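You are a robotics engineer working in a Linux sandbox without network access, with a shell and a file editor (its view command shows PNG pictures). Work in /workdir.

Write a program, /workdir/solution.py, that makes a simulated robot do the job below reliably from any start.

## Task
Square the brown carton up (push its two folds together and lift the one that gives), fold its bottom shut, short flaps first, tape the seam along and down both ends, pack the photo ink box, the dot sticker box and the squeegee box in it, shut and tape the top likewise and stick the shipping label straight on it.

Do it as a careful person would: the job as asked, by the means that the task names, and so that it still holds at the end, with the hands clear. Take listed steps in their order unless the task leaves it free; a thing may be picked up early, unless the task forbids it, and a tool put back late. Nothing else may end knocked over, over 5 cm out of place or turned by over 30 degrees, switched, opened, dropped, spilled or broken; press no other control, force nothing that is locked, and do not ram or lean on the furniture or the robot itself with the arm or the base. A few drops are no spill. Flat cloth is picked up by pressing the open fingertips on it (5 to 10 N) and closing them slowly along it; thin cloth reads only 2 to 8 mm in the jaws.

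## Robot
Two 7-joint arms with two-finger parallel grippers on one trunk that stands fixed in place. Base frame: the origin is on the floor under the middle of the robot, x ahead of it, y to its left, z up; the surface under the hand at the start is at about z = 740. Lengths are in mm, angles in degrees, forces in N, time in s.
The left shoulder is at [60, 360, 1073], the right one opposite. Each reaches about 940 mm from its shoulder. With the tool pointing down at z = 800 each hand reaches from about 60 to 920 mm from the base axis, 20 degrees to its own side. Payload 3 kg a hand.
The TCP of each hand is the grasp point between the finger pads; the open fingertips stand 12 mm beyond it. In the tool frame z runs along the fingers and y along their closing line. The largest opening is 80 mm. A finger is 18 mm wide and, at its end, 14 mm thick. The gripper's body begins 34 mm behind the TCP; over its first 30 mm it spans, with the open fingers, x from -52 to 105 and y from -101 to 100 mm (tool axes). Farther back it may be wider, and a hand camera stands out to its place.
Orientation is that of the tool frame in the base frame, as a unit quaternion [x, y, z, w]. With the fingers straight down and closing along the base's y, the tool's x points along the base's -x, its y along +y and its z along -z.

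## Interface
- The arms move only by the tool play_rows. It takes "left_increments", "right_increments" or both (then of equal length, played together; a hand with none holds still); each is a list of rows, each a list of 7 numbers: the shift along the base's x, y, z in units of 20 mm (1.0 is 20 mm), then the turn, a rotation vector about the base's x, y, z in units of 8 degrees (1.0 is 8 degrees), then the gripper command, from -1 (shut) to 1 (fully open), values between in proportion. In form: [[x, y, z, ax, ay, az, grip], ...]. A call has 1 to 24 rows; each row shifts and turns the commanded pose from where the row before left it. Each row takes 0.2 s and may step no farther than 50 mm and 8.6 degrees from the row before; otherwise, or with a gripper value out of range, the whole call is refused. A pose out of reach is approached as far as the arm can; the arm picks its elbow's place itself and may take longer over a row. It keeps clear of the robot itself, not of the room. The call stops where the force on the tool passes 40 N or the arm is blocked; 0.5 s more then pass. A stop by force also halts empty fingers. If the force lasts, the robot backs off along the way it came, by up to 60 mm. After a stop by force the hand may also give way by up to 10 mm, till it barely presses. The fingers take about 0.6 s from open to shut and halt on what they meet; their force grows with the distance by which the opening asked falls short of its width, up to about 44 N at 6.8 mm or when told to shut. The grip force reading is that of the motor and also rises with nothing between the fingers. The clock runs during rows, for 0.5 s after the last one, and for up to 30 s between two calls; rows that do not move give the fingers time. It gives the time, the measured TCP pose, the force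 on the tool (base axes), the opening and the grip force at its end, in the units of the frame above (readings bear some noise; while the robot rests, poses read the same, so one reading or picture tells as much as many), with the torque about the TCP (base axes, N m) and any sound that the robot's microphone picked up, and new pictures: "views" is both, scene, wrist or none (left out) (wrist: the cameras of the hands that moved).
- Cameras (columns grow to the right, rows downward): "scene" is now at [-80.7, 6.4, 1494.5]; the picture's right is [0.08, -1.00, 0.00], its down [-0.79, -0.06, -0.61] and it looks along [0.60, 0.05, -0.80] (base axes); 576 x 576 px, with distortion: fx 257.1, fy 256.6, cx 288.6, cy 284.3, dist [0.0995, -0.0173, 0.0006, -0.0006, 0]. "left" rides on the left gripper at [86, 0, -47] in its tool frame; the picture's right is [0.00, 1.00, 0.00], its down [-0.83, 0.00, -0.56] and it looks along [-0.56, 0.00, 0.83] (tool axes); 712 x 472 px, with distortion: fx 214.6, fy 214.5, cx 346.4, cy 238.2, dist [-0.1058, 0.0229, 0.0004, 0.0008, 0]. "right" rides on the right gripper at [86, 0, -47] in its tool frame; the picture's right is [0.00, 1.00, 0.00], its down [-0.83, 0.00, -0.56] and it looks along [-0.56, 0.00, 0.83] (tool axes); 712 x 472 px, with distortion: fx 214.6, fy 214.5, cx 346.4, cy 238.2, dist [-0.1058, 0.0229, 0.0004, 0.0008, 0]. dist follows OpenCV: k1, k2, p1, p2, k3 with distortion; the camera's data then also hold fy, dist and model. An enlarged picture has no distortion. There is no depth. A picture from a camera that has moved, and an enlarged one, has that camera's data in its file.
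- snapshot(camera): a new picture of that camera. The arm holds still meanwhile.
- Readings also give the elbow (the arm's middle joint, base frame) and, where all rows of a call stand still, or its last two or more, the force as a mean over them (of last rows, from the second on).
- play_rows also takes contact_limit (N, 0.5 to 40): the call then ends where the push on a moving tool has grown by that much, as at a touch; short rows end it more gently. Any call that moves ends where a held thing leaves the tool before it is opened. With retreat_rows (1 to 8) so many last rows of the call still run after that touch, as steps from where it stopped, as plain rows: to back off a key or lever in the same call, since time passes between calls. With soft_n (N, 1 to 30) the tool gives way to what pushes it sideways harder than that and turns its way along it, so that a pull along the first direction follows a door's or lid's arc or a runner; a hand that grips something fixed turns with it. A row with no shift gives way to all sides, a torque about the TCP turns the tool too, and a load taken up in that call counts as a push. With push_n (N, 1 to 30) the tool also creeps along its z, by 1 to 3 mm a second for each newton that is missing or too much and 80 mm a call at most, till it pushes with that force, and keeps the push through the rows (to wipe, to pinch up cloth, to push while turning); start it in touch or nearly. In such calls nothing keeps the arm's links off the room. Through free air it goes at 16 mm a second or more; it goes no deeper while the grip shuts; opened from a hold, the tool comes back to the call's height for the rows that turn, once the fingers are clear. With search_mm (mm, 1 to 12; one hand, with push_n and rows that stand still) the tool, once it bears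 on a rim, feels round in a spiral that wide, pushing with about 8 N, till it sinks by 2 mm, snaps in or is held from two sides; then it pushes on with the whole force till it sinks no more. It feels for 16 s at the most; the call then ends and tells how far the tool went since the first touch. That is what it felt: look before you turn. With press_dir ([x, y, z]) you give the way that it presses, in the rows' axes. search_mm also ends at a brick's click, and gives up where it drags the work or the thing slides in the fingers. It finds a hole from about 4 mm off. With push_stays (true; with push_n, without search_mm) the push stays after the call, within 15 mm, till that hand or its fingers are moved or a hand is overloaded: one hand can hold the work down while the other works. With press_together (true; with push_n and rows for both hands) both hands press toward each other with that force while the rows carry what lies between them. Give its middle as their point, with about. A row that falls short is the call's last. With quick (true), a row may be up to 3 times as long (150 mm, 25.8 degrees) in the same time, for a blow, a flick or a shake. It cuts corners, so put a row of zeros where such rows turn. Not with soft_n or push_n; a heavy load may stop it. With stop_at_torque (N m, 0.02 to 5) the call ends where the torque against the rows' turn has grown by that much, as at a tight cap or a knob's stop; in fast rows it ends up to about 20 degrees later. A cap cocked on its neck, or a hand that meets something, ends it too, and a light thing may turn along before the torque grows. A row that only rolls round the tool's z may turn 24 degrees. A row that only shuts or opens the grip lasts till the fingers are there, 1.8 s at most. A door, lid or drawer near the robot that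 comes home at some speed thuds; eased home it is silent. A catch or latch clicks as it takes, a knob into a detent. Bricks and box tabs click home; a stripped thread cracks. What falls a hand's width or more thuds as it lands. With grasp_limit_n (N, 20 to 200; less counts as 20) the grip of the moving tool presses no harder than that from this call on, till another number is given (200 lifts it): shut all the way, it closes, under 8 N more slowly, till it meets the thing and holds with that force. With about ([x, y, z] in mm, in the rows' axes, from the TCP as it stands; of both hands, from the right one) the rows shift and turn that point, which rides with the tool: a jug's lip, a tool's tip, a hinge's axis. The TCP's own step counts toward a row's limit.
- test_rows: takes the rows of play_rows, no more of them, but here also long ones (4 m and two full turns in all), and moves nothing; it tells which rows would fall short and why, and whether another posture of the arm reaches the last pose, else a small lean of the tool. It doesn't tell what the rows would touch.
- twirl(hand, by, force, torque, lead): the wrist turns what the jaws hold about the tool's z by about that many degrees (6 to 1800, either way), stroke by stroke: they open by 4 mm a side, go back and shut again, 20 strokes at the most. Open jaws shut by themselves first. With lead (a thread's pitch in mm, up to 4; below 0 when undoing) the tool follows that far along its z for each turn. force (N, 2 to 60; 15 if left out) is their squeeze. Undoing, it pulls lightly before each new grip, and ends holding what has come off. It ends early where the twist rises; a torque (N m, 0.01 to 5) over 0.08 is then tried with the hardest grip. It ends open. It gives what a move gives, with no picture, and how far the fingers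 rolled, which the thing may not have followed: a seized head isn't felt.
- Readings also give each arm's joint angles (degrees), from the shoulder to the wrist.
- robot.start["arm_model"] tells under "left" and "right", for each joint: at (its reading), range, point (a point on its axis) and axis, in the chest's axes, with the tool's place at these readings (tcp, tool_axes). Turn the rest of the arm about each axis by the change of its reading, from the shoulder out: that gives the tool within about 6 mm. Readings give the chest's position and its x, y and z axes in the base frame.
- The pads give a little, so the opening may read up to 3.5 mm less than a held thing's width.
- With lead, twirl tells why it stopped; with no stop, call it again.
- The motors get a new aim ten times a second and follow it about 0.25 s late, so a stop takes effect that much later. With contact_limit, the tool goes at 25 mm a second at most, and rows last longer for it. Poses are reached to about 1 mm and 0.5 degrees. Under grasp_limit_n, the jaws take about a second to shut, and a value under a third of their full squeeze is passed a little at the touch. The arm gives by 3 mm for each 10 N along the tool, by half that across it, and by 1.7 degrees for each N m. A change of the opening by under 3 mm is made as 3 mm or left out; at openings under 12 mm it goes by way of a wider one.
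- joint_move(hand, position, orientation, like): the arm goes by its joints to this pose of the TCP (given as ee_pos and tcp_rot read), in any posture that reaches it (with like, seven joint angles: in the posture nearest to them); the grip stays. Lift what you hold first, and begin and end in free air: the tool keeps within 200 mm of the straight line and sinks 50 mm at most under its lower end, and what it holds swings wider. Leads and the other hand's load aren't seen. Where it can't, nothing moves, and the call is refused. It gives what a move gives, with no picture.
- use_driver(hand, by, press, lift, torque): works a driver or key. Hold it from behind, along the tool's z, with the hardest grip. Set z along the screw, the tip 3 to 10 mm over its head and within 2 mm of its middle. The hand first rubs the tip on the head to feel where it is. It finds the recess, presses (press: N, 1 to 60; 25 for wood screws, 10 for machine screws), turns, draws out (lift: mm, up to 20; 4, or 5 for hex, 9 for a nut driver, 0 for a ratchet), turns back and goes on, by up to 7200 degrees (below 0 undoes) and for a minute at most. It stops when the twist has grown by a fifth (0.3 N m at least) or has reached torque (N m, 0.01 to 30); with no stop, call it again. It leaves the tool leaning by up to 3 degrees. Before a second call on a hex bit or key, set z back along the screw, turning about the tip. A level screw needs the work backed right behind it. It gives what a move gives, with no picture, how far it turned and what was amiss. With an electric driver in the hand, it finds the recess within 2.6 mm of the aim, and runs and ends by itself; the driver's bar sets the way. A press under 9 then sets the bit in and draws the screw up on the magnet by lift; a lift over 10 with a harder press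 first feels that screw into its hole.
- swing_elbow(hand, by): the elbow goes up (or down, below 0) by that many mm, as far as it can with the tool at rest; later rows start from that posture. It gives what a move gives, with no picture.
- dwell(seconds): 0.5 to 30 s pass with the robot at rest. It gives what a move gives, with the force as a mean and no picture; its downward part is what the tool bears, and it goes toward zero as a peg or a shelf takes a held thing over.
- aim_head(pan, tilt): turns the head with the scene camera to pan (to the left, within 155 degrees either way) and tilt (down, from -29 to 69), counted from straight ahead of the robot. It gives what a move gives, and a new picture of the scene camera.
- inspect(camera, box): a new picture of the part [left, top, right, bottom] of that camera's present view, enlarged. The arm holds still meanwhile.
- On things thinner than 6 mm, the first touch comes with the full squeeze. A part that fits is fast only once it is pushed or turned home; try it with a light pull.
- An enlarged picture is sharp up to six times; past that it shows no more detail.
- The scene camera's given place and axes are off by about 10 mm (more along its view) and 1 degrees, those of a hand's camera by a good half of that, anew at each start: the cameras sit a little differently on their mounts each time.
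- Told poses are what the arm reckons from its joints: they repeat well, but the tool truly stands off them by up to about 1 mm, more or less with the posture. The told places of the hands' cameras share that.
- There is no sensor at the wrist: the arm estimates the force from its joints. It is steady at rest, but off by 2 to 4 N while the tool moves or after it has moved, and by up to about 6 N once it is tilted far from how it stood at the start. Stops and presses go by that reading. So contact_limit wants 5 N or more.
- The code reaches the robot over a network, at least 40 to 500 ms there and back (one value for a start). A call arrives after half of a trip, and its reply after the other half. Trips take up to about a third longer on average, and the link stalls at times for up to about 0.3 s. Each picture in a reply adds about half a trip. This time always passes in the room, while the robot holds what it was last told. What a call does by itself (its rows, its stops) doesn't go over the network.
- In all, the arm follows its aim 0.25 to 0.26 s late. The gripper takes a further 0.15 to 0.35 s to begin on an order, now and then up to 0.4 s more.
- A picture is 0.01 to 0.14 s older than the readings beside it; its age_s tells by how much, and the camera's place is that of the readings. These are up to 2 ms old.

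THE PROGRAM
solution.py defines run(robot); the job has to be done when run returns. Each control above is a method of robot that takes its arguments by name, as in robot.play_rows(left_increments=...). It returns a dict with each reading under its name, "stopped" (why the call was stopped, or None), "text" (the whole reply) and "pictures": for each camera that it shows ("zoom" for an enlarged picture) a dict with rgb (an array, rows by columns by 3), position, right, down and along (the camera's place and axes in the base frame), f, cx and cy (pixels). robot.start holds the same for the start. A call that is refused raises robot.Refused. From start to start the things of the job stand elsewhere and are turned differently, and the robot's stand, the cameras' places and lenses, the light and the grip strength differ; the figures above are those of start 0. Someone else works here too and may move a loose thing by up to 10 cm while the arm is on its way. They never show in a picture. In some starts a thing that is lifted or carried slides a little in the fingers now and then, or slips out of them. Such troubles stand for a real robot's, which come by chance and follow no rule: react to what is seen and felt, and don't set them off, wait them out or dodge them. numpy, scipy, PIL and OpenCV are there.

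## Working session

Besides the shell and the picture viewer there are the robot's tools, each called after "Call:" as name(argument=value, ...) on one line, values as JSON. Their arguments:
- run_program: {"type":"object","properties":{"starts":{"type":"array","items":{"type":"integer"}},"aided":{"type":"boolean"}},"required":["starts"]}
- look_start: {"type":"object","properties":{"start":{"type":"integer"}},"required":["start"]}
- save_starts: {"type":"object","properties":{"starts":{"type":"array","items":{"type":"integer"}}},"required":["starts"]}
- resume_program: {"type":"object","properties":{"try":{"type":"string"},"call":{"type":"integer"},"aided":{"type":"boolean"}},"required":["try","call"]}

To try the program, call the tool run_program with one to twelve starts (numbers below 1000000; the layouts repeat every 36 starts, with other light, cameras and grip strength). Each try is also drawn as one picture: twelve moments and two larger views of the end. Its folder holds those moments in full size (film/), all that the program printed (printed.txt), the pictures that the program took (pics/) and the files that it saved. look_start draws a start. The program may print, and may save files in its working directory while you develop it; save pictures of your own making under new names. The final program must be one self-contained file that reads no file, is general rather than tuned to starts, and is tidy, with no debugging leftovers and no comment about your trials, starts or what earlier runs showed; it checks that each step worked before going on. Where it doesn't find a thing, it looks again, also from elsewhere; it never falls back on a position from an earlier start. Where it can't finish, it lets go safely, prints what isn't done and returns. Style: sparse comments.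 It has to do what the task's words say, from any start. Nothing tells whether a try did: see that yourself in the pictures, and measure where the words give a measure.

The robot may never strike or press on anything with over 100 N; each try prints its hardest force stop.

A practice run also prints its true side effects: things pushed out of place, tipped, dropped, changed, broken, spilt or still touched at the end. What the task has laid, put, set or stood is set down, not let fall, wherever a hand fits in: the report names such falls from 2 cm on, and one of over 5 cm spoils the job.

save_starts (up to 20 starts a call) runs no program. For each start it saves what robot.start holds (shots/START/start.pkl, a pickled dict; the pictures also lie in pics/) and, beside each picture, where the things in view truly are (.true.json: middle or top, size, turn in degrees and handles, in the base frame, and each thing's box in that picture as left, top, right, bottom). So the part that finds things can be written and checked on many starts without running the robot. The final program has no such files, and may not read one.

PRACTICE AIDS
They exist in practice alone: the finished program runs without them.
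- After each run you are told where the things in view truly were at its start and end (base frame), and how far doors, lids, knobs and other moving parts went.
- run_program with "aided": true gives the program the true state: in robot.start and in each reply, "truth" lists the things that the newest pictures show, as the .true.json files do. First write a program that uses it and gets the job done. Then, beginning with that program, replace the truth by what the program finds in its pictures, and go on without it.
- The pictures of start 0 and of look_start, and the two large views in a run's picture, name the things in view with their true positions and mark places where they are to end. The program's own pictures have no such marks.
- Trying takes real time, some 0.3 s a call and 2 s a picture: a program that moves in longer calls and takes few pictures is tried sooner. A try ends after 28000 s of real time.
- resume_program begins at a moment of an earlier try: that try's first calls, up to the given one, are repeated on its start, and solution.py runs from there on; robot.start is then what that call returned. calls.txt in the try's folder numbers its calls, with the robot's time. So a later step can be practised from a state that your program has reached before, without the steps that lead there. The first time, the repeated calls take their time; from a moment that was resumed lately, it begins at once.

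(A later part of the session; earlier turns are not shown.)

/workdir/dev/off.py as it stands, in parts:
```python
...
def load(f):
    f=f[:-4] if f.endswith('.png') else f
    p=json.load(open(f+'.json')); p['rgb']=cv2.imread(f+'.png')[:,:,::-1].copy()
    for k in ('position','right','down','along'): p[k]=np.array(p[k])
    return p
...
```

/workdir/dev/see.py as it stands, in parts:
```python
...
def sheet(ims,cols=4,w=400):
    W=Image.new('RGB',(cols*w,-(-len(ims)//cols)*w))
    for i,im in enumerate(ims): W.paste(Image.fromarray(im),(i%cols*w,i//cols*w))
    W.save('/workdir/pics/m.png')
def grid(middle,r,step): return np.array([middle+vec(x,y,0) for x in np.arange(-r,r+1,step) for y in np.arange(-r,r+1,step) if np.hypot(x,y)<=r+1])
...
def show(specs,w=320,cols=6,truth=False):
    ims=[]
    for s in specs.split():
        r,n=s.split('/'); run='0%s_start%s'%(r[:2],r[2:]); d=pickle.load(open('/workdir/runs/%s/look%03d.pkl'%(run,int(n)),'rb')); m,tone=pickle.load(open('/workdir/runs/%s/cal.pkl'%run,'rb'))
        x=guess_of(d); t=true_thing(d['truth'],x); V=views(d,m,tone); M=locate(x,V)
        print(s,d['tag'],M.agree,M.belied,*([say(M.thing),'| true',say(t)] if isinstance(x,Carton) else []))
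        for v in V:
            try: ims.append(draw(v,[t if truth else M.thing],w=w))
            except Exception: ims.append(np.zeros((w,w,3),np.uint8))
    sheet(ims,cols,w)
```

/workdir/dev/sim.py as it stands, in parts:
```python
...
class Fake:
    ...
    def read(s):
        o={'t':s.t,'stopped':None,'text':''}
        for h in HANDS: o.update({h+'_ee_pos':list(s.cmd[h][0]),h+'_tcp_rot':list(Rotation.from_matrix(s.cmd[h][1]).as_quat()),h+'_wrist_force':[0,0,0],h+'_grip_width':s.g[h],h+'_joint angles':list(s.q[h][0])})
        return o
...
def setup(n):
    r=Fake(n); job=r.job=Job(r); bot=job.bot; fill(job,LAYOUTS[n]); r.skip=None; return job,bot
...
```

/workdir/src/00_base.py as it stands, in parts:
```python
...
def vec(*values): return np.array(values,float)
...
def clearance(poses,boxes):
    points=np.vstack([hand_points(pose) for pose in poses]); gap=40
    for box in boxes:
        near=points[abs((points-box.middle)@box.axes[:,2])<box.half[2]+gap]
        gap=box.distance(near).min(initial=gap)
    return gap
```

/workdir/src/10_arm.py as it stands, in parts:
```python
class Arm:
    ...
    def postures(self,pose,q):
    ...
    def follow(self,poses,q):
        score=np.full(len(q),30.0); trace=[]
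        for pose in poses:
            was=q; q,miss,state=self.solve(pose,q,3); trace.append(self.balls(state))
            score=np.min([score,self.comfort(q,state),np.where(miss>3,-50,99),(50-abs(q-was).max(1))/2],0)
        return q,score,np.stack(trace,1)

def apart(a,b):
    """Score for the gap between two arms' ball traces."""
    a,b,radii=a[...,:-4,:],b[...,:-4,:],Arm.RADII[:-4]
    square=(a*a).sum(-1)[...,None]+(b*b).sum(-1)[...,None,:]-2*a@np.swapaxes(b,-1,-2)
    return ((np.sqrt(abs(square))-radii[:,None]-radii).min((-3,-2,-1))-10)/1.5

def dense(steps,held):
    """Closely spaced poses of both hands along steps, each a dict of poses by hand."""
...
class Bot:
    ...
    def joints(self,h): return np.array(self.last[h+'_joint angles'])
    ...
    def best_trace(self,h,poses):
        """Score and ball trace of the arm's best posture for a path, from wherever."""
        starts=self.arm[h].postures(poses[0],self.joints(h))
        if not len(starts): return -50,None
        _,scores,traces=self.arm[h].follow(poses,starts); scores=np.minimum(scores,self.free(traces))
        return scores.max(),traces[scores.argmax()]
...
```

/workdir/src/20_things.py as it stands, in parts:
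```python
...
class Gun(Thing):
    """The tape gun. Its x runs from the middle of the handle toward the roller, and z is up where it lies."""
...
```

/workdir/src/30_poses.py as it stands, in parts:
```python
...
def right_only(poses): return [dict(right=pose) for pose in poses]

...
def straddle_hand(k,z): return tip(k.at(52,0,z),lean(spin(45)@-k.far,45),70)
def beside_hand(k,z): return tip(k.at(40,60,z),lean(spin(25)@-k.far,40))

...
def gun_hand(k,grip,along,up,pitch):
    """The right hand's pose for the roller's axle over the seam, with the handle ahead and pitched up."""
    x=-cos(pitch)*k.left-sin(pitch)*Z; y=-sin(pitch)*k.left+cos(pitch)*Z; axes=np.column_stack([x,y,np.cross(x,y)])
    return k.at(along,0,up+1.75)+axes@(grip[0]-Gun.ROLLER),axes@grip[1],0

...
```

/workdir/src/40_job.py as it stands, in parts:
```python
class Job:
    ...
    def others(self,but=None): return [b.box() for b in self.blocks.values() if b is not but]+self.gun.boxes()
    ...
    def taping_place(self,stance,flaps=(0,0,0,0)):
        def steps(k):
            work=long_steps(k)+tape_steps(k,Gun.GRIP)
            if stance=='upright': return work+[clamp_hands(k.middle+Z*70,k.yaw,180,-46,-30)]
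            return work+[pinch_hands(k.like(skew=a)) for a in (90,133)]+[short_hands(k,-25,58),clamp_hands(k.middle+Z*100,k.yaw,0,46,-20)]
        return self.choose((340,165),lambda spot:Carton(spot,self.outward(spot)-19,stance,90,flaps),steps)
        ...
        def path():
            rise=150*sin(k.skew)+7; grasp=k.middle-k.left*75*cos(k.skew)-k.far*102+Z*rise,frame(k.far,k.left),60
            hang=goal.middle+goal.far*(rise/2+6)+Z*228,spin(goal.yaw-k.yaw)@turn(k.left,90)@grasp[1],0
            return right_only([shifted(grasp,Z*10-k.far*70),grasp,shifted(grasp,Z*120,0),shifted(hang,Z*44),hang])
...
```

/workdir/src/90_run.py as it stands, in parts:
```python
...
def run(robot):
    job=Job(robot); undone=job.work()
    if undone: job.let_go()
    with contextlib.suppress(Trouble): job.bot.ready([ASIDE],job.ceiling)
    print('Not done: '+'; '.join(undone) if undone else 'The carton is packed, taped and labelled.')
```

```bash
cd /workdir; grep -vE 'zoom|insp' runs/070_start102/dev.txt | sed -E 's/q\[[^]]*\]//; s/r\[[^]]*\]//' | grep play | cut -c1-130; for s in 100 107; do echo $s; grep -E 'roll:|tape:|shares|grip' runs/069_start$s/dev.txt | grep -v ' l\[' | sed -E 's/q\[[^]]*\]//; s/r\[[^]]*\]//' | cut -c1-130 | grep -A16 -m1 '   grip'; done
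```

```text
210 play t307  e[0.2, 0.6, 0.1] F[1, -1, -5] M[-0.05, 0.01, 0.37] w22.0   
214 play t309  e[-0.2, -0.3, 0.1] F[1, -1, -3] M[0.03, 0.11, 0.21] w22.0   
215 play t311  e[-0.2, -0.1, -0.7] F[0, 0, -4] M[0.06, 0.04, 0.22] w22.0   
218 play t314  e[-0.3, -0.4, -0.3] F[3, -1, -4] M[-0.08, -0.02, 0.46] w22.0   
221 play t316  e[0.3, -1.5, -0.1] F[3, -4, -4] M[-0.32, -0.03, 0.31] w22.0   
224 play t318  e[0.2, -1.7, 0.1] F[3, -4, -5] M[-0.58, -0.36, 0.17] w22.1   
227 play t321  e[0.3, -1.9, 0.3] F[4, -4, -4] M[-0.67, -0.18, 0.26] w22.5  rip 
230 play t323  e[0.4, -2.0, -0.0] F[2, -6, -4] M[-0.67, -0.18, 0.2] w22.9   
233 play t325  e[0.1, -2.5, -0.0] F[4, -6, -3] M[-0.77, -0.17, 0.39] w23.6   
236 play t328  e[1.1, -2.0, 0.3] F[4, -6, -3] M[-0.87, -0.18, 0.29] w24.1   
239 play t330  e[0.4, -2.5, 0.3] F[4, -5, -3] M[-0.81, -0.2, 0.27] w25.2   
242 play t333  e[0.9, -2.3, -0.3] F[5, -6, -3] M[-0.89, -0.07, 0.24] w26.3   
245 play t336  e[0.2, -0.6, -0.0] F[4, -2, -3] M[-0.49, 0.05, 0.24] w23.8   
248 play t339  e[-0.0, -0.1, 0.1] F[2, 0, -4] M[-0.21, 0.02, 0.26] w22.0   
251 play t343  e[0.2, 0.2, -0.0] F[2, 1, -4] M[-0.19, 0.33, 0.24] w22.0   
100
   grip [37.0, 0.0, -0.4] turn -9.8 true handle [1.3, -0.1, -1.2] centre [94.3, 17.2, -2.5]
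219 play t360 tape:986  e[0.0, 0.5, -0.5] F[-3, -4, -2] M[0.4, -0.23, -0.02] w22.0   
220 play t362 tape:986  e[0.1, 0.1, -0.4] F[-3, -4, -3] M[0.51, -0.3, 0.1] w22.0   
221 play t363 roll:979  e[0.7, -1.4, -0.1] F[-1, -7, -4] M[-0.29, -0.62, 0.09] w22.5  rip 
222 play t365 roll:979  e[0.4, 0.2, 0.9] F[-2, -6, -1] M[0.25, -0.64, -0.14] w22.5   
223 play t367 roll:979  e[-0.2, -0.5, 2.9] F[-1, -5, 9] M[0.12, -0.73, 0.1] w22.0  snap, rip 
224 play t368 tape:993  e[-0.5, -0.4, 3.8] F[0, -5, 9] M[0.13, -0.64, 0.11] w22.0   
225 play t370 tape:993  e[-0.1, -0.3, 4.5] F[0, -5, 12] M[0.13, -0.51, 0.11] w22.0   
226 play t372 roll:979  e[-1.0, 0.6, 4.5] F[0, -5, 13] M[0.39, -0.36, 0.23] w22.0  rip 
230 play t382 roll:979  e[0.3, 0.4, 0.3] F[-3, -3, -2] M[0.64, -0.17, 0.1] w22.0  rip, rip, rip 
231 play t385 tape:998  e[-0.5, 1.8, 1.2] F[-3, -1, -3] M[1.05, 0.28, 0.26] w22.5   
232 play t387 roll:979  e[0.2, 1.6, 0.4] F[-4, -2, -2] M[1.03, 0.27, 0.56] w23.0   
233 play t388 tape:1000  e[0.1, 0.3, 0.8] F[-1, -4, -3] M[0.68, 0.06, 0.17] w23.0   
234 play t391 tape:1000  e[-0.2, 1.1, -0.6] F[-1, -4, -3] M[0.57, -0.2, 0.3] w23.0  snap 
235 play t393 tape:1000  e[0.1, 0.5, -0.8] F[-2, -2, -3] M[0.42, -0.07, -0.1] w22.0   
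236 play t395 tape:1000  e[0.9, 0.7, -0.8] F[-4, -3, -3] M[0.3, -0.27, 0.02] w22.0   
   shares [1.0, 1.0, 1.0]
107
   grip [35.0, 0.0, -0.9] turn -10.5 true handle [1.2, 0.5, -0.8] centre [94.3, 17.6, -1.8]
150 play t241 tape:986  e[0.1, 0.7, -0.1] F[2, -1, -3] M[-0.06, -0.01, 0.01] w21.8   
151 play t243 tape:986  e[-0.3, 0.8, -0.0] F[3, 0, -4] M[0.11, 0.1, 0.04] w21.8   
152 play t244 roll:979  e[0.8, -0.9, 0.3] F[2, -4, -4] M[-0.71, -0.64, -0.03] w22.2  rip 
153 play t246 roll:979  e[0.7, 0.1, 0.8] F[2, -2, -2] M[-0.39, -0.35, -0.23] w22.6  rip, rip 
154 play t249 roll:979  e[-0.5, 1.0, 2.4] F[5, 0, 3] M[-0.15, 0.03, -0.01] w21.8   
155 play t250 tape:993  e[-0.4, 0.9, 4.2] F[5, 0, 6] M[-0.13, 0.16, -0.07] w21.8   
156 play t252 tape:993  e[-0.9, 1.0, 5.2] F[3, 1, 11] M[-0.25, 0.0, -0.19] w21.8   
157 play t254 roll:979  e[-0.3, 0.4, 5.1] F[4, -2, 14] M[-0.43, -0.19, -0.06] w21.8  rip 
161 play t264 roll:979  e[0.6, 0.5, 0.1] F[2, 0, -2] M[0.0, 0.4, -0.02] w21.8  rip, rip, rip 
162 play t267 tape:998  e[-0.5, 2.1, -0.1] F[1, 3, -1] M[0.51, 0.83, -0.26] w22.6  rip 
163 play t269 roll:979  e[-0.6, 2.1, 0.4] F[0, 4, -3] M[0.36, 0.45, -0.11] w22.6  rip 
164 play t270 tape:1000  e[0.7, 0.2, -0.4] F[3, -2, -2] M[0.23, 0.31, -0.18] w22.6   
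165 play t272 tape:1000  e[0.4, 0.7, -0.0] F[2, 0, -5] M[0.19, 0.03, -0.28] w22.6   
166 play t274 tape:1000  e[1.0, 0.4, 0.0] F[2, -3, -3] M[0.01, 0.26, 0.0] w22.2  snap 
167 play t277 tape:1000  e[-0.2, 0.8, -0.7] F[2, 0, -4] M[0.05, 0.14, -0.04] w21.8   
179 play t305 check_tape:1010  e[-0.3, 0.2, 0.1] F[-2, 2, 1] M[-0.16, -0.32, -0.06] w79.9   
```

```bash
cd /workdir; export OMP_NUM_THREADS=1; ls runs/069_start102/look*.pkl | tr '\n' ' ' | sed 's/runs.069_start102.look//g; s/.pkl//g'; cat src/35_sight.py
```

```text
006 009 012 015 018 022 026 032 040 044 058 064 068 082 086 090 101 108 119 124 137 142 148 153 161 166 173 176 180 184 192 197 201 213 247 250 257 262 269 274 281 284 288 292 305 337 340 346 352 359 364 371 374 379 383 396 428 431 437 443 450 455 462 465 470 474 487 520 523 529 534 541 546 553 556 560 564 577 
# Against the table: log(red/green) and log(blue/green) at two ends of a line, the distance from it, and a range of log brightness.
COLOURS=dict(table=((0,0.005),(0.005,-0.02),0.06,(-1.6,0.5)),card=((0.25,-0.2),(0.35,-0.3),0.07,(-2.3,0.7)),
             tape=((0.44,-0.45),(0.6,-0.9),0.09,(-2.3,0.5)),orange=((0.55,-0.33),(0.76,-0.85),0.09,(-2,0.5)),
             red=((0.75,-0.02),(1.2,-0.1),0.22,(-2,0.5)),teal=((-0.13,0.08),(-0.9,0.12),0.08,(-2,0.7)),
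             purple=((0.24,0.3),(0.55,0.8),0.12,(-2,0.5)),white=((0.1,0.08),(0.16,0.03),0.07,(0.1,2)),
             dark=((0.04,0.17),(0.11,0.08),0.07,(-3,-0.7)))
MOUNT_SPREAD=dict(scene=vec(10,10,15,1,1,1),left=vec(6,6,8,0.6,0.6,0.6),right=vec(6,6,8,0.6,0.6,0.6))

def tones(rgb):
    logs=np.log(cv2.GaussianBlur(rgb.astype(np.float32),(0,0),0.7)+4)
    return np.dstack([logs[...,0]-logs[...,1],logs[...,2]-logs[...,1],logs.mean(2)])

def table_tone(picture):
    """The tone of the green table top, the least red of the large surfaces, which gives a camera's colour cast."""
    rgb=cv2.blur(picture['rgb'],(5,5)); x=tones(rgb)[::3,::3][rgb[::3,::3].max(2)<235]; x=x[(x[:,0]>-0.4)&(x[:,1]<0.1)&(x[:,2]>4.1)]
    tone=np.median(x[np.argsort(x[:,0])[:len(x)//30]],0)
    for _ in range(5): tone=np.median(x[norm(x[:,:2]-tone[:2])<0.04],0)
    return tone

class View:
    """An undistorted picture. The mount is the camera's shift and turn from its told place; bulk is balls that hide things."""
    def __init__(self,camera,picture,mount,tone,bulk):
        self.camera,self.mount=camera,mount; self.f,self.centre=picture['f'],vec(picture['cx'],picture['cy'])
        self.position,self.axes=vec(*picture['position']),np.column_stack([picture[k] for k in ('right','down','along')])
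        self.rgb=picture['rgb'].astype(np.float32); self.size=np.array(self.rgb.shape[1::-1]); self.maps={}
        if 'dist' in picture:
            lens=[np.array([[self.f,0,picture['cx']],[0,fy,picture['cy']],[0,0,1]]) for fy in (picture['fy'],self.f)]
            self.rgb=cv2.undistort(self.rgb,lens[0],np.array(picture['dist']),None,lens[1])
        self.tones=tones(self.rgb)-tone; light=self.tones[::3,::3,2][norm(self.tones[::3,::3,:2])<0.04]
        if len(light)>1000: self.tones[...,2]-=np.percentile(light,60)
        self.tones[(self.rgb.max(2)>250)&(self.rgb.min(2)>200),:2]=COLOURS['white'][0]
        self.open=np.ones(self.size[::-1],np.float32)
        for pixel,depth,radius in zip(*self.project(bulk[:,:3]),bulk[:,3]):
            if depth>radius+8: cv2.circle(self.open,pixel.astype(int).tolist(),int(self.f*radius/depth)+1,0,-1)
    def project(self,points,mount=None):
        mount=self.mount if mount is None else mount
        local=(points-self.position)@(self.axes@Rotation.from_rotvec(mount[3:],degrees=True).as_matrix())-mount[:3]
        return self.centre+self.f*local[...,:2]/np.maximum(local[...,2:],1),local[...,2]
    def ground(self,pixels):
        """The points of the table's plane that these pixels show."""
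        axes=self.axes@Rotation.from_rotvec(self.mount[3:],degrees=True).as_matrix(); origin=self.position+axes@self.mount[:3]
        rays=np.c_[(pixels-self.centre)/self.f,np.ones(len(pixels))]@axes.T
        return origin+rays*(TABLE-origin[2])/np.minimum(rays[:,2:],-0.01)
    def colour(self,name):
        if name not in self.maps:
            a,b,radius,(low,high)=COLOURS[name]; x=self.tones[...,:2]-np.float32(a); line=np.float32(b)-np.float32(a); light=self.tones[...,2]
            x-=np.clip(x@line/(line@line),0,1)[...,None]*line
            self.maps[name]=np.clip(1.5-np.hypot(x[...,0],x[...,1])/radius,0,1)*(light>low)*(light<high)*self.open
        return self.maps[name]
    def at(self,image,pixels):
        return cv2.remap(image,pixels.reshape(len(pixels),-1,2).astype(np.float32),None,cv2.INTER_LINEAR)
    def hulls(self,parts):
        """For each part before the camera: its colour, and the numbers (-1 where it is cut off) and pixels of the corners on its outline."""
        first=0
        for colour,corners in parts:
            depths=self.project(corners)[1]-20; front,behind=np.flatnonzero(depths>0),np.flatnonzero(depths<=0)
            if len(front):
                cuts=[corners[i]+(corners[j]-corners[i])*depths[i]/(depths[i]-depths[j]) for i in front for j in behind]
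                pixels=self.project(np.vstack([corners[front]]+cuts))[0]; hull=cv2.convexHull(pixels.astype(np.float32),returnPoints=False)[:,0]
                if len(hull)>2: yield colour,np.r_[first+front,np.full(len(cuts),-1)][hull],pixels[hull]
            first+=len(corners)
    def cover(self,hulls):
        mask=np.zeros(self.size[::-1],np.uint8)
        for _,_,pixels in hulls: cv2.fillConvexPoly(mask,np.round(pixels*8).astype(np.int32),1,shift=3)
        return mask
    def edges(self,parts,reach):
        """Seeks the edges of the parts within reach of their outline.

        Each row holds two corners, the share between them, the outward normal, the edge's offset in mm,
        how clear it is, mm to the pixel, and whether the picture belies the outline there."""
        hulls=list(self.hulls(parts)); corners=np.vstack([c for _,c in parts]); found=[np.zeros((0,9))]
        for colour in sorted({hull[0] for hull in hulls}):
            rows,walls=[],[]
            for _,numbers,pixels in (hull for hull in hulls if hull[0]==colour):
                sides=np.roll(pixels,-1,0)-pixels; normals=sides[:,::-1]*(1,-1)/norm(sides)[:,None]; walls.append((normals,(normals*pixels).sum(1)))
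                for i,j,side,normal in zip(numbers,np.roll(numbers,-1),sides,normals):
                    n=int(min(norm(side),norm(corners[i]-corners[j]))/5+0.5)*(min(i,j)>=0); rows+=[(i,j,(k+0.5)/n,*normal) for k in range(n)]
            if not rows: continue
            rows=np.array(rows); pixels,depths=self.project(between(corners,rows)); scale=depths/self.f
            across=pixels[:,None]+rows[:,None,3:]*(np.maximum(3,2.5/scale)[:,None]*(-1,1,0.07))[...,None]
            covered=np.any([(across@normals.T<levels).all(2) for normals,levels in walls],0)
            keep=(covered==(True,False,False)).all(1)&(self.at(self.open,across)>0.99).all(1)
            if not keep.any(): continue
            rows,pixels,scale,across=rows[keep],pixels[keep],scale[keep],across[keep]
            span=np.clip(reach/scale,2,45); offsets=np.arange(-int(span.max())-4,int(span.max())+5)
            line=pixels[:,None]+rows[:,None,3:]*offsets[:,None]; own=self.at(self.colour(colour),line); beyond=self.at(self.colour('table'),line)
            if colour in PAINT.values(): own=np.maximum(own,0.6*self.at(self.colour('white'),line))
            if colour in ('white','red'): beyond=self.at(self.open,line)-own
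            rgb=self.at(self.rgb,line); slope=norm(rgb[:,2:]-rgb[:,:-2])[:,2:-2]; offsets=offsets[3:-3]
            clear=(own[:,:-6]+own[:,1:-5])*(beyond[:,5:-1]+beyond[:,6:])/4
            merit=(clear*np.sqrt(slope)*np.maximum(0,1-(offsets/(span[:,None]+1))**2)**0.5)[:,1:-1]; best=merit.argmax(1)+1; n=np.arange(len(rows))
            a,b,c=(slope[n,best+k] for k in (-1,0,1)); offset=offsets[best]+np.clip((c-a)/(2*np.maximum(2*b-a-c,0.1*b+1e-6)),-1,1)
            belied=self.at(self.colour('table'),across)[:,0]>0.6
            found.append(np.column_stack([rows,offset*scale,clear[n,best]*(clear[n,best]>0.25)*(merit.max(1)>0),scale,belied]))
        return np.vstack(found)

def between(corners,rows):
    a,b=(corners[...,rows[:,k].astype(int),:] for k in (0,1))
    return a+(b-a)*rows[:,2:3]

class Match:
    """How many outline points agree with the pictures, how many are belied, and how unsure the place and turn stay."""
    def __init__(self,thing,points,agree,belied,unsure):
        self.thing,self.agree,self.belied,self.unsure=thing,agree,belied,unsure
        self.value=agree-2*belied; self.wrong=belied>6+0.15*agree
        self.sure=not self.wrong and agree>=max(20,points/5) and unsure[:3].max()<1.5

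def fit(things,views,reaches,mounts=()):
    """Shifts the things, and these mounts, till outlines lie on edges."""
    spreads=[thing.SPREAD for thing in things]+[MOUNT_SPREAD[camera] for camera in mounts]
    ends=np.cumsum([len(s) for s in spreads]); slots=[slice(end-len(s),end) for end,s in zip(ends,spreads)]; spread=np.concatenate(spreads)
    total=np.r_[np.zeros(ends[len(things)-1]),np.ravel([mounts[camera] for camera in mounts])]/spread
    for reach in reaches:
        slopes,edges=[],[]
        for thing,slot in zip(things,slots):
            parts=thing.parts(); shapes=[parts]
            for by in np.diag(thing.SPREAD)/100: other=thing.like(); other.vary(by); shapes.append(other.parts())
            shapes=np.array([np.vstack([c for _,c in shape]) for shape in shapes])
            for view in views:
                rows=view.edges(parts,reach); points=between(shapes,rows); pixels=view.project(points)[0]; J=np.zeros((len(rows),len(spread),2))
                J[:,slot]=(pixels[1:]-pixels[0]).transpose(1,0,2)
                for camera,place in zip(mounts,slots[len(things):]):
                    if camera==view.camera: J[:,place]=np.stack([view.project(points[0],view.mount+by)[0]-pixels[0] for by in np.diag(spread[place])/100],1)
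                slopes.append(100*(J*rows[:,None,3:5]).sum(2)*rows[:,7:8]); edges.append(rows)
        J=np.vstack(slopes); offset,clear,scale,belied=np.vstack(edges)[:,5:].T; noise=np.hypot(0.8,0.8*scale); change=0*total
        for width in (reach,reach/2,reach/4,reach/4):
            weight=clear/noise**2/(1+((offset-J@change)/np.maximum(width,noise))**2)**2
            hessian=J.T@(J*weight[:,None])+np.eye(len(spread)); change=np.linalg.solve(hessian,J.T@(weight*offset)-total)
        total+=change
        for thing,slot in zip(things,slots): thing.vary((change*spread)[slot])
        for camera,slot in zip(mounts,slots[len(things):]): mounts[camera]+=(change*spread)[slot]
    agree=(clear>0)&(abs(offset-J@change)<1.5*noise)
    return Match(things[0],len(agree),agree.sum(),(belied*~agree).sum(),np.sqrt(np.diag(np.linalg.inv(hessian)))*spread)

def scan(thing,views,places,yaws):
    """Copies of the thing at those places and turns that cover most of its colours and least of the table, best first."""
    parts=thing.like(middle=thing.middle*Z,yaw=0).parts(); random=np.random.default_rng(0)
    core=shell((-15,-15,0),(15,15,1),20)+Z*(parts[0][1][:,2].mean()-TABLE)
    signs=sum(view.at(view.colour(colour),view.project(places[:,None]+core)[0]).sum(1) for view in views for colour in {c for c,_ in parts})
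    places=places[np.argsort(-signs)[:min(max((signs>0).sum(),1),700)]]; scores=np.zeros((len(yaws),len(places)))
    for colour in {colour for colour,_ in parts}:
        group=[corners for c,corners in parts if c==colour]; points=[]
        for corners in group:
            n=36//len(group)+2; points.append(0.1*corners.mean(0)+0.9*between(corners,np.c_[random.integers(len(corners),size=(n,2)),random.random(n)]))
        for view in views:
            merit=view.colour(colour)-view.colour('table')
            for score,yaw in zip(scores,yaws): score+=view.at(merit,view.project(places[:,None]*(1,1,0)+np.vstack(points)@spin(yaw).T)[0]).mean(1)
    found=[]
    for i in np.argsort(-scores,None)[:300]:
        other=thing.like(middle=places[i%len(places)],yaw=yaws[i//len(places)])
        if len(found)<4 and not any(norm(other.middle-x.middle)<20 and abs(wrap(other.yaw-x.yaw,thing.PERIOD))<25 for x in found): found.append(other)
    return found

def flap_angles(carton,views):
    """The angles at which the flaps cover most card and least else; those known so far, where nothing clearly speaks against them."""
    found=carton.flaps.copy()
    for i in range(2*(found[2:].max()>45),4):
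        n=1+i*len(carton.plates())//4; angles=np.r_[found[i],-70:91:10]; scores=np.zeros(len(angles))
        shapes=[carton.like(flaps=np.where(np.arange(4)==i,angle,found)).parts() for angle in angles]
        for view in views:
            merit=(view.colour('card')+0.3*view.colour('tape')-view.colour('table')-0.3*view.open)*(1-view.cover(view.hulls(shapes[0][:n]+shapes[0][n+1:])))
            scores+=[(view.project(shape[n][1].mean(0))[1]/view.f)**2*merit[view.cover(view.hulls(shape[n:n+1]))>0].sum() for shape in shapes]
        found[i]=angles[(scores-5*abs(angles-angles[0])-500*(angles!=angles[0])).argmax()]
    return found

def refine(thing,views,reach):
    match=fit([thing.like()],views,(reach,reach/2,reach/4,3))
    if isinstance(thing,Carton) and thing.stance!='lying' and match.agree>20:
        flaps=flap_angles(match.thing,views)
        if any(flaps!=match.thing.flaps):
            other=fit([match.thing.like(flaps=flaps)],views,(8,4,3))
            if other.value>match.value+15: return other
    return match

def search(thing,views,places,yaws): return max((refine(other,views,16) for other in scan(thing,views,places,yaws)),key=lambda match:match.value)

def locate(thing,views):
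    """The best match at the thing's last place or, if that is in doubt, round it."""
    match=refine(thing,views,12)
    if match.sure: return match
    places=thing.middle+np.array([(x,y,0) for x in range(-120,121,10) for y in range(-120,121,10)])
    other=search(thing,views,places,thing.yaw+np.arange(-36,37,9))
    return other if other.sure and other.value>match.value else match

def table_corner(view):
    """The table's nearest corner and the direction of the edge that runs from it to the right."""
    green=cv2.morphologyEx((view.colour('table')>0.5).astype(np.uint8),cv2.MORPH_OPEN,np.ones((3,3)))
    _,patches,sizes,_=cv2.connectedComponentsWithStats(green); green*=sizes[patches,cv2.CC_STAT_AREA]>green.sum()/50
    points=view.ground(np.argwhere(green)[:,::-1]); expect(len(points)>500,'the table is not in view')
    points=points[norm(points-points[norm(points).argmin()])<620]
    yaw=wrap(cv2.minAreaRect(points[:,:2].astype(np.float32))[2]+45,90)-45
    return on_table(spin(yaw)@(np.percentile(points@spin(yaw),0.3,0)-(0,10,0))),yaw

def shares(views,points,normal,test):
    """For each view that sees most of these points of a surface, the share of them whose tone passes the test."""
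    for view in views:
        pixels,depths=view.project(points); seen=(view.at(view.open,pixels)[:,0]>0.99)&(depths>50)
        if seen.mean()>0.6 and unit(view.position-points.mean(0))@normal>0.25: yield test(view.at(view.tones,pixels)[seen,0]).mean()

def area_within(view,colour,corners):
    """Square mm of a colour that show within an outline."""
    return (view.colour(colour)*view.cover(view.hulls([(colour,corners)]))).sum()*(view.project(corners.mean(0))[1]/view.f)**2

class Eye:
    """Takes pictures, and knows each camera's colour cast and how it sits on its mount."""
    def __init__(self,bot):
        self.bot=bot; self.mounts={camera:np.zeros(6) for camera in MOUNT_SPREAD}; self.tones={}
        self.head=self.view('scene',bot.last['pictures']['scene'])
    def view(self,camera,picture):
        bot=self.bot
        if camera not in self.tones: self.tones[camera]=table_tone(picture)
        arms=[np.c_[bot.balls(h)[:15],Arm.RADII[:15]] for h in HANDS]; hands=[np.pad(hand_points(bot.pose(h)),((0,0),(0,1)),constant_values=8) for h in HANDS]
        return View(camera,picture,self.mounts[camera],self.tones[camera],np.vstack(arms+hands))
    def snapshot(self,camera): return self.view(camera,self.bot.robot.snapshot(camera=camera)['pictures'][camera])
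    def zoom(self,point,half):
        pixel,depth=self.head.project(point); half=np.clip(half*self.head.f/max(depth,1),30,200); pixel=np.clip(pixel,half,self.head.size-half)
        return self.view('scene',self.bot.robot.inspect(camera='scene',box=np.r_[pixel-half,pixel+half].astype(int).tolist())['pictures']['zoom'])
    def views(self,thing,margin=110):
        corners=np.vstack([c for _,c in thing.parts()]); low,high=corners.min(0),corners.max(0)
        return [self.zoom((low+high)/2,norm(high-low)/2+margin)]+[self.snapshot(h) for h in HANDS]
    def calibrate(self,cartons,views):
        """Fits the mounts on the flat carton, from the best of these guesses at its place."""
        results=[]
        for carton in cartons:
            for mount in self.mounts.values(): mount[:]=0
            results.append((fit([carton],views,(40,30,20,10,5),self.mounts),copy.deepcopy(self.mounts)))
        match,mounts=max(results,key=lambda result:result[0].value)
        for camera,mount in mounts.items(): self.mounts[camera][:]=mount
        return match
```

```bash
cd /workdir; cat > dev/show.py <<'E'
import sys,pickle,cv2,numpy as np
# show.py run:call[:index] ... -> pics/m.png
tiles=[]
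for a in sys.argv[1:]:
    run,call,*idx=a.split(':'); L=pickle.load(open('/workdir/runs/%s/look%03d.pkl'%(run,int(call)),'rb'))
    for i in ([int(x) for x in idx[0]] if idx else range(len(L['shots']))):
        c,p=L['shots'][i]; im=p['rgb'][...,::-1].copy(); im=cv2.resize(im,(int(im.shape[1]*472/im.shape[0]),472))
        cv2.putText(im,'%s %s %s %s'%(run[-3:],call,L['tag'],c),(4,16),0,0.5,(0,0,255),1); tiles.append(im)
rows=[[]]
for t in tiles:
    if sum(x.shape[1] for x in rows[-1])+t.shape[1]>1950: rows.append([])
    rows[-1].append(t)
W=max(sum(x.shape[1] for x in r) for r in rows)
cv2.imwrite('/workdir/pics/m.png',np.vstack([np.pad(np.hstack(r),((0,0),(0,W-sum(x.shape[1] for x in r)),(0,0))) for r in rows]))
E
python3 dev/show.py 069_start102:213:02 069_start102:201:2 069_start102:184:2
```

```text
(no output)
```

View /workdir/pics/m.png

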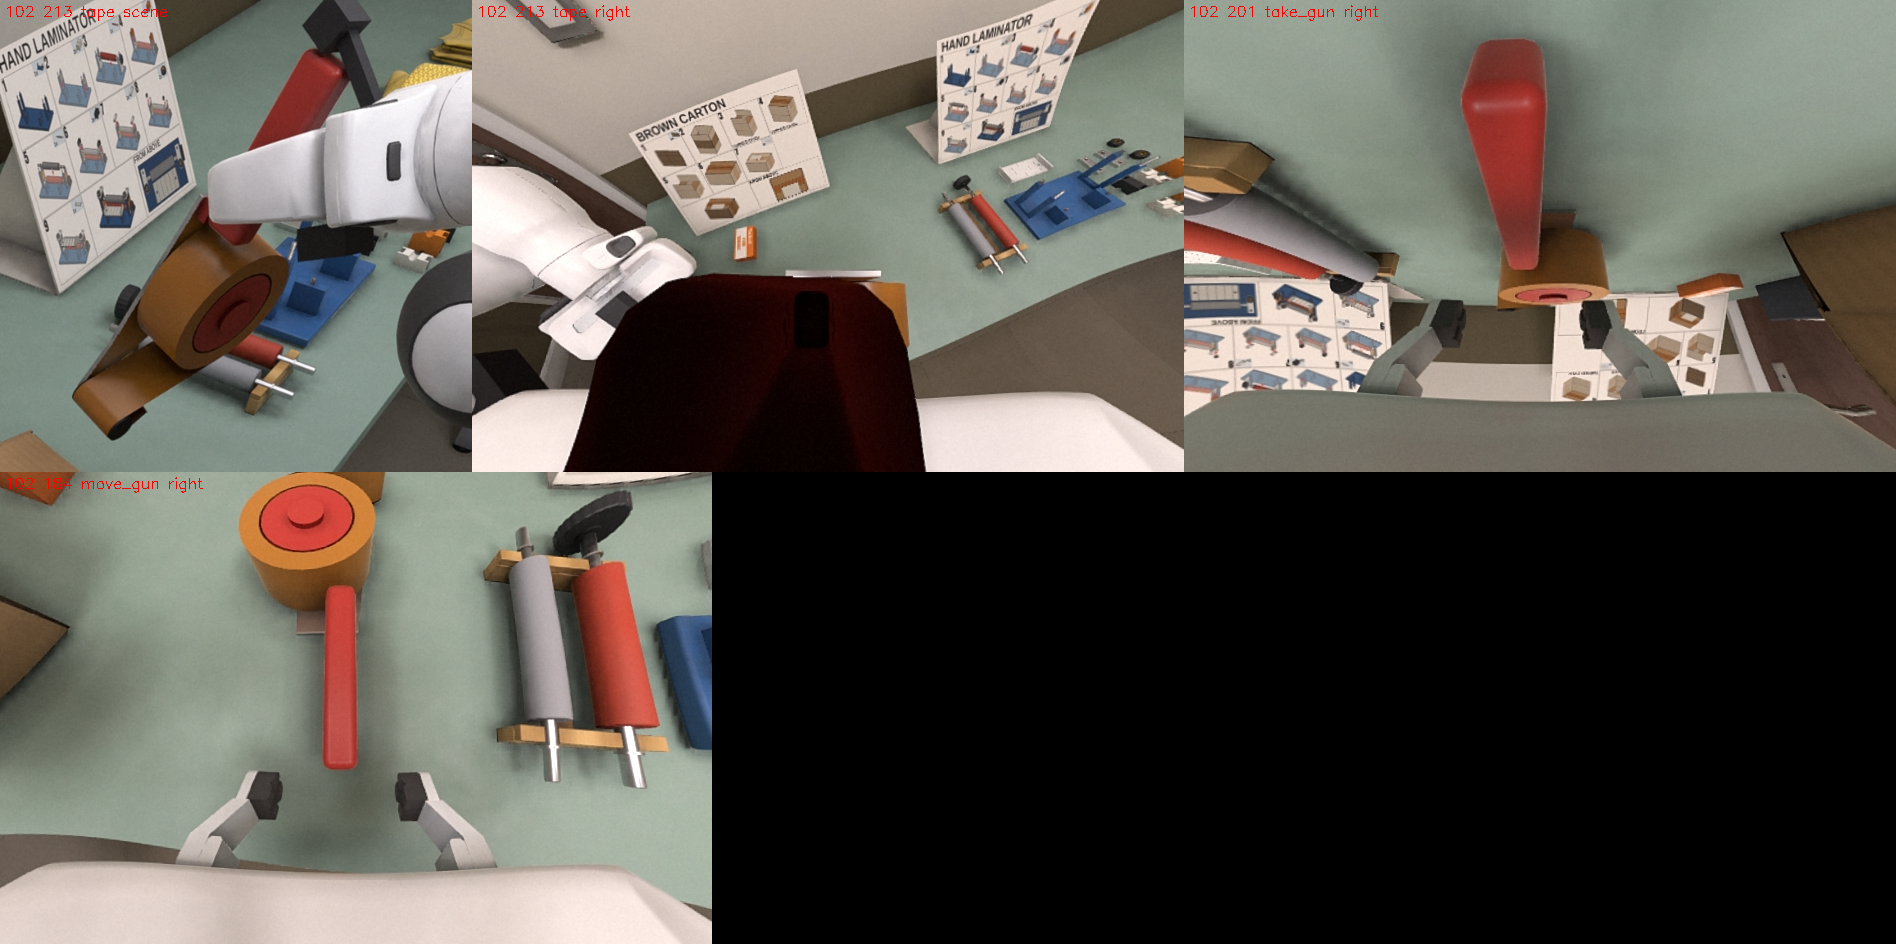

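```bash
cd /workdir; cat dev/ed.py; export OMP_NUM_THREADS=1 OPENBLAS_NUM_THREADS=1; cat > /tmp/t1.py <<'E'
LIB=1; exec(open('/workdir/dev/sim.py').read())
X=vec(1,0,0)
def mk(pn,pf):
  def tape_steps(k,grip):
    first=[(-150,20,pn-2),(-112,-52,pn),(-112,5,pn),(-105,9,80),(-40,10,80)]; rest=[(110,9,75),(135,14,60),(130,-4,pf+2),(114,-58,pf),(195,-10,55),(170,70,75),(0,90,85)]
    steps=right_only(gun_hand(k,grip,*p) for p in first)+[dict(left=p) for p in (straddle_hand(k,25),beside_hand(k,20),beside_hand(k,-8))]
    return steps+right_only(gun_hand(k,grip,*p) for p in rest)
  return tape_steps
def one(n):
  out=[]
  for pn,pf in ((100,34),(96,18),(96,10)):
    G=globals(); G['tape_steps']=mk(pn,pf); job,bot=setup(n); s=''
    for stance in ('inverted','upright'):
        if stance=='upright': job.blocks={'label feeder':job.blocks['label feeder']}
        k=job.taping_place(stance); d=k.middle-job.corner; path=dense([dict(left=straddle_hand(k,-6))]+tape_steps(k,Gun.GRIP),dict(right=tape_steps(k,Gun.GRIP)[0]['right'],left=None))
        sr,tr=bot.best_trace('right',path['right']); best=-99
        arm=bot.arm['left']; Q=arm.postures(path['left'][0],bot.joints('left')); _,sc,T=arm.follow(path['left'],Q)
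        gap=clearance(path['right'],job.others()[:-3])
        s+=' %s%d,%d r%.0f l%.0f c%.0f'%(stance[0],d@job.along,d@job.back,sr,np.minimum(sc,apart(T,tr)).max(),gap)
    out.append(s)
  return out
from multiprocessing import Pool
ns=list(range(0,36,3))
for n,o in zip(ns,Pool(2).map(one,ns,1)): print(n,' |'.join(o))
E
python3 /tmp/t1.py
```

```text
def sub(f,a,b,n=None):
    import glob
    f=glob.glob('/workdir/src/%s*'%f)[0] if f[0].isdigit() else '/workdir/'+f
    s=open(f).read(); assert a in s,(f,a); open(f,'w').write(s.replace(a,b))
def between(f,a,b,new):
    import glob
    f=glob.glob('/workdir/src/%s*'%f)[0] if f[0].isdigit() else '/workdir/'+f
    s=open(f).read(); i=s.index(a); j=s.index(b,i+1) if b else len(s); open(f,'w').write(s[:i]+new+s[j:])
0  i340,165 r18 l20 c40 u340,165 r19 l20 c40 | i340,165 r15 l20 c40 u340,165 r19 l20 c40 | i340,165 r14 l20 c40 u340,165 r17 l20 c40
3  i340,165 r19 l20 c40 u340,165 r18 l20 c40 | i340,165 r20 l20 c40 u340,165 r20 l20 c40 | i340,165 r19 l20 c40 u340,165 r20 l20 c40
6  i325,165 r20 l19 c40 u340,165 r16 l17 c40 | i325,165 r20 l19 c40 u340,165 r15 l18 c40 | i325,165 r19 l19 c40 u340,165 r15 l18 c40
9  i310,120 r18 l16 c40 u310,120 r19 l13 c40 | i310,120 r18 l16 c40 u310,120 r18 l14 c40 | i310,120 r17 l17 c40 u310,120 r18 l14 c40
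12  i310,165 r16 l16 c40 u310,150 r17 l12 c40 | i310,165 r15 l17 c40 u310,150 r18 l12 c40 | i310,165 r14 l17 c40 u310,150 r18 l12 c40
15  i340,165 r18 l20 c40 u340,165 r19 l20 c40 | i340,165 r15 l20 c40 u340,165 r19 l20 c40 | i340,165 r14 l20 c40 u340,165 r17 l20 c40
18  i340,165 r17 l20 c40 u340,165 r19 l20 c40 | i340,165 r18 l20 c40 u340,165 r20 l20 c40 | i340,165 r17 l20 c40 u340,165 r19 l20 c40
21  i310,165 r16 l16 c40 u310,165 r18 l14 c40 | i310,165 r15 l16 c40 u310,165 r18 l14 c40 | i310,165 r14 l17 c40 u310,165 r18 l14 c29
24  i309,150 r17 l16 c40 u309,150 r17 l14 c40 | i309,150 r18 l16 c40 u309,150 r17 l14 c40 | i309,150 r17 l17 c40 u309,150 r17 l14 c40
27  i340,165 r18 l19 c40 u340,165 r19 l19 c40 | i340,165 r16 l19 c40 u340,165 r19 l19 c40 | i340,165 r14 l19 c40 u340,165 r18 l19 c40
30  i310,210 r16 l16 c40 u309,180 r16 l14 c40 | i310,210 r13 l17 c40 u309,180 r19 l14 c40 | i310,210 r14 l17 c40 u309,180 r17 l14 c40
33  i310,150 r15 l15 c40 u309,180 r17 l14 c40 | i310,150 r19 l15 c40 u309,180 r19 l15 c40 | i310,150 r18 l17 c40 u309,180 r17 l14 c40
```

```bash
cd /workdir; cat runs/069_start102/printed.txt | cut -c1-200 | head; sed -n '/== tape call 598/,$p' runs/069_start102/dev.txt | sed -E 's/q\[[^]]*\]//' | cut -c1-150 | head -14; echo; cat runs/069_start107/printed.txt | cut -c1-200 | head;  grep -n -B14 -A6 -m1 'TROUBLE.*\(tape\|gun\)' runs/069_start107/dev.txt | sed -E 's/q\[[^]]*\]//' | cut -c1-170
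```

```text
[250 check_tape] Trying to shut and tape the bottom: the tape does not cover the seam and both ends
[340 check_tape] Trying to shut and tape the bottom: the tape does not cover the seam and both ends
[431 check_tape] Trying to shut and tape the bottom: the tape does not cover the seam and both ends
[523 check_tape] Trying to shut and tape the bottom: the tape does not cover the seam and both ends
[602 park_gun] Trying to shut and tape the bottom: stopped in row 4 (right hand): the held thing left the tool; the commanded pose is now the measured one
Not done: shut and tape the bottom; turn the carton over; pack the photo ink box; pack the dot sticker box; pack the squeegee box; shut and tape the top; put the tape gun back; stick the label on
t 919.2 real 2117
== tape call 598 real 2081 inv [586.1, -225.9] yaw-63.3 sk88 [90, 90, 84, 90]
   plan 20 ('left', 'right') l:-25 r:j21
599 join t902 park_gun:1005 r[790, -572, 1027] e[0.6, 0.0, -1.5] F[0, 0, -3] M[-0.57, 0.32, 0.24] w22.0   
600 play t904 park_gun:1005 r[789, -571, 1022] e[-0.0, 0.6, 1.6] F[1, -1, -3] M[-0.21, 0.18, 0.29] w22.0   
601 play t906 park_gun:1006 r[847, -518, 882] e[-1.0, -0.2, 0.9] F[0, -1, -4] M[-0.38, 0.17, 0.23] w22.0   
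602 play t907 park_gun:1006 r[873, -494, 822] e[-4.1, -3.5, 11.3] F[1, 0, 0] M[-0.06, 0.03, 0.2] w0.0   stopped in row 4 (right hand): the held thing 
   TROUBLE 602 park_gun stopped in row 4 (right hand): the held thing left the tool; the commanded pose is now the measured one
603 play t909 let_go:1252 r[844, -522, 876] e[0.5, 0.1, 0.1] F[0, 0, 0] M[0.0, 0.0, 0.18] w0.0   
   plan 20 ('left', 'right') l:j22 r:j25
604 play t912 l[568, -41, 1032] e[-0.5, -0.1, -1.3] F[1, 2, 3] M[-0.11, -0.01, 0.21] w0.0  r[843, -522, 1008] e[0.0, 0.1, -0.5] F[0, -2, 0] M[-0.01, -
605 join t915 l[420, 390, 1160] e[-0.2, -0.1, 0.0] F[-1, 0, 2] M[0.0, 0.0, -0.04] w0.0   
606 join t918 r[480, -520, 1060] e[-0.1, 0.3, 0.5] F[-1, 0, -2] M[0.01, 0.06, 0.16] w0.0   
607 play t919 l[420, 390, 1160] e[0.2, -0.4, 0.0] F[-1, -1, 2] M[-0.03, 0.13, 0.09] w79.9  r[480, -520, 1060] e[-0.1, 0.2, 0.2] F[2, -2, 1] M[0.1, 0.1

[279 pack] Trying to pack the dot sticker box: stopped in row 6 (right hand): the held thing left the tool; the commanded pose is now the measured one
[414 tape] Trying to shut and tape the top: stopped in row 1 (right hand): the held thing left the tool; the commanded pose is now the measured one
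[452 take_gun] Trying to shut and tape the top: the tape gun is out of reach
[489 take_gun] Trying to shut and tape the top: the tape gun is out of reach
[525 take_gun] Trying to shut and tape the top: the tape gun is out of reach
[577 take_gun] Trying to shut and tape the top: the tape gun is out of reach
Not done: shut and tape the top; put the tape gun back; stick the label on
t 946.1 real 1858
353-   plan 20 ('left', 'right') l:-25 r:j22
354-400 join t671 take_gun:961 r[844, -332, 912] e[-0.3, 0.2, 0.7] F[-1, 0, 1] M[-0.03, -0.16, -0.05] w0.0   
355-   look 403 tape gun [830.2, -347.1] yaw49.2 moved [-1, 1] 0 | 278/0 sure err[0.1, -0.2] -0.8 tilt0
356-404 play t674 take_gun:961 r[844, -333, 828] e[0.7, -1.0, -1.2] F[0, 0, 0] M[0.07, -0.1, -0.07] w59.9   
357-   look 407 tape gun [830.0, -346.8] yaw49.0 moved [0, 0] 0 | 241/0 sure err[0.2, 0.1] -1.0 tilt0
358-408 play t677 take_gun:962 r[853, -321, 798] e[0.4, -0.2, -1.3] F[-2, -1, 0] M[0.06, -0.34, -0.13] w59.9   
359-409 play t679 take_gun:962 r[853, -321, 768] e[0.4, -0.6, -1.2] F[0, -1, -1] M[0.14, -0.06, 0.12] w59.9   
360-410 play t682 take_gun:962 r[853, -321, 768] e[-0.1, -0.3, -1.2] F[-1, 0, 0] M[-0.04, -0.31, -0.11] w21.8   
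361-411 play t685 take_gun:964 r[853, -321, 799] e[0.1, -0.7, -0.4] F[-1, -2, -3] M[-0.29, 0.02, 0.0] w21.8   
362-412 play t688 take_gun:964 r[774, -411, 1048] e[-0.4, 0.2, -0.6] F[0, 1, -5] M[-0.41, 0.11, -0.14] w21.8   
363-== take_gun call 412 real 1367 upr [563.8, -78.3] yaw-60.7 sk94 [90, 90, 89, 91]
364-   plan 18 ('left', 'right') l:-20 r:g18
365-413 play t695 tape:984 r[666, -263, 1117] e[-0.4, -0.9, 2.1] F[2, -1, 0] M[-0.06, -0.07, -0.24] w22.9   
366-414 play t696 tape:984 r[667, -262, 1110] e[0.2, -0.0, 50.2] F[2, -1, 0] M[-0.08, 0.03, 0.08] w0.0  thud stopped in row 1 (right hand): the held thing left the tool; 
367:   TROUBLE 414 tape stopped in row 1 (right hand): the held thing left the tool; the commanded pose is now the measured one
368-415 play t698 let_go:1252 l[553, 15, 911] e[-1.1, -1.1, 5.0] F[-1, -2, 0] M[0.38, -0.22, 0.08] w70.7   
369-   plan 20 ('left', 'right') l:j22 r:j25
370-416 play t700 tour:812 l[553, 14, 936] e[-1.3, -1.3, 5.1] F[-2, 0, -2] M[0.08, -0.13, -0.04] w70.7  r[667, -262, 1110] e[0.0, 0.0, -0.1] F[2, 0, 1] M[-0.12, 0.1, 0.1]
371-417 join t704 tour:812 l[420, 390, 1160] e[0.1, 0.3, -0.0] F[-2, -2, -1] M[0.08, -0.42, 0.32] w70.7   
372-418 join t706 tour:812 r[585, -504, 997] e[0.4, -0.7, -0.1] F[-1, -2, -1] M[0.16, -0.2, -0.04] w0.0   
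373-419 join t709 tour:812 r[480, -519, 1060] e[0.2, 0.7, 0.2] F[-4, -1, 1] M[0.04, -0.48, -0.14] w0.0   
```

```bash
cd /workdir; ls runs/069_start107 | grep -v -E 'look|step' ; ls runs/069_start107/film; grep -il 'thud' runs/0*/dev.txt | tr '\n' ' '; echo; grep -h -B1 -E 'thud|left the tool' runs/0*/dev.txt | sed -E 's/q\[[^]]*\]//; s/; the commanded.*//' | cut -c1-170 | tail -50
```

```text
calls.txt
dev.txt
film
film.png
pics
printed.txt
solution.py
00_0s.png
01_40s.png
02_76s.png
03_98s.png
04_143s.png
05_203s.png
06_285s.png
07_425s.png
08_588s.png
09_695s.png
10_817s.png
11_946s.png
runs/059_start0/dev.txt runs/069_start107/dev.txt 
   plan 13 ('left', 'right') l:-13 r:g30
194 play t322 pack:648 r[485, 28, 952] F[0, 0, 1] w47.6  thud stopped in row 3 (right hand): the held thing left the tool
--
163 play t232 park_gun:675 r[809, -519, 1020] e[-0.7, 0.8, 0.1] F[2, 0, -6] M[-0.24, 0.22, 0.09] w22.0   
164 play t234 park_gun:676 r[861, -458, 880] e[-0.2, 0.5, 0.3] F[1, -1, -2] M[0.09, -0.12, 0.1] w0.0   stopped in row 6 (right hand): the held thing left the tool
--
47 play t72 pick:1098 r[715, 58, 760] e[1.1, 0.3, 1.0] F[0, 4, 1] M[-0.49, -0.07, 0.21] w52.4   
48 play t73 pick:1100 r[715, 58, 865] e[1.0, 0.2, -4.1] F[0, 4, 3] M[-0.6, -0.09, -0.06] w0.0   stopped in row 6 (right hand): the held thing left the tool
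   TROUBLE 48 tidy stopped in row 6 (right hand): the held thing left the tool
--
601 play t906 park_gun:1006 r[847, -518, 882] e[-1.0, -0.2, 0.9] F[0, -1, -4] M[-0.38, 0.17, 0.23] w22.0   
602 play t907 park_gun:1006 r[873, -494, 822] e[-4.1, -3.5, 11.3] F[1, 0, 0] M[-0.06, 0.03, 0.2] w0.0   stopped in row 4 (right hand): the held thing left the tool
   TROUBLE 602 park_gun stopped in row 4 (right hand): the held thing left the tool
--
278 play t486 pick:1098 r[476, 156, 776] e[-0.3, 0.1, 0.1] F[0, 0, 4] M[-0.16, -0.03, 0.09] w55.9   
279 play t488 pick:1100 r[476, 156, 881] e[-0.7, 0.1, -4.9] F[-1, 1, 0] M[-0.08, -0.18, -0.14] w0.0   stopped in row 6 (right hand): the held thing left the tool
   TROUBLE 279 pack stopped in row 6 (right hand): the held thing left the tool
--
413 play t695 tape:984 r[666, -263, 1117] e[-0.4, -0.9, 2.1] F[2, -1, 0] M[-0.06, -0.07, -0.24] w22.9   
414 play t696 tape:984 r[667, -262, 1110] e[0.2, -0.0, 50.2] F[2, -1, 0] M[-0.08, 0.03, 0.08] w0.0  thud stopped in row 1 (right hand): the held thing left the tool
   TROUBLE 414 tape stopped in row 1 (right hand): the held thing left the tool
```

```bash
cd /workdir; ls runs/067_start27/film runs/069_start102/film | tr '\n' ' '; sed -n '/== take_gun/,$p' runs/067_start27/dev.txt | sed -E 's/q\[[^]]*\]//' | cut -c1-140 | grep -v ' l\[' | head -40; python3 - <<'E'
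import cv2,numpy as np,glob
f=['runs/069_start107/film/09_695s.png',sorted(glob.glob('runs/069_start102/film/*'))[-1],sorted(glob.glob('runs/067_start27/film/*'))[-1],sorted(glob.glob('runs/067_start27/film/*'))[-2]]
im=[cv2.imread(x) for x in f]; print(im[0].shape)
im=[cv2.resize(x,(900,int(900*x.shape[0]/x.shape[1]))) for x in im]
cv2.imwrite('pics/m.png',np.vstack([np.hstack(im[:2]),np.hstack(im[2:])]))
E
```

```text
runs/067_start27/film: 00_0s.png 01_19s.png 02_32s.png 03_49s.png 04_68s.png 05_89s.png 06_104s.png 07_128s.png 08_153s.png 09_182s.png 10_202s.png 11_234s.png  runs/069_start102/film: 00_0s.png 01_46s.png 02_71s.png 03_115s.png 04_168s.png 05_210s.png 06_295s.png 07_370s.png 08_515s.png 09_716s.png 10_797s.png 11_919s.png (400, 640, 3)
```

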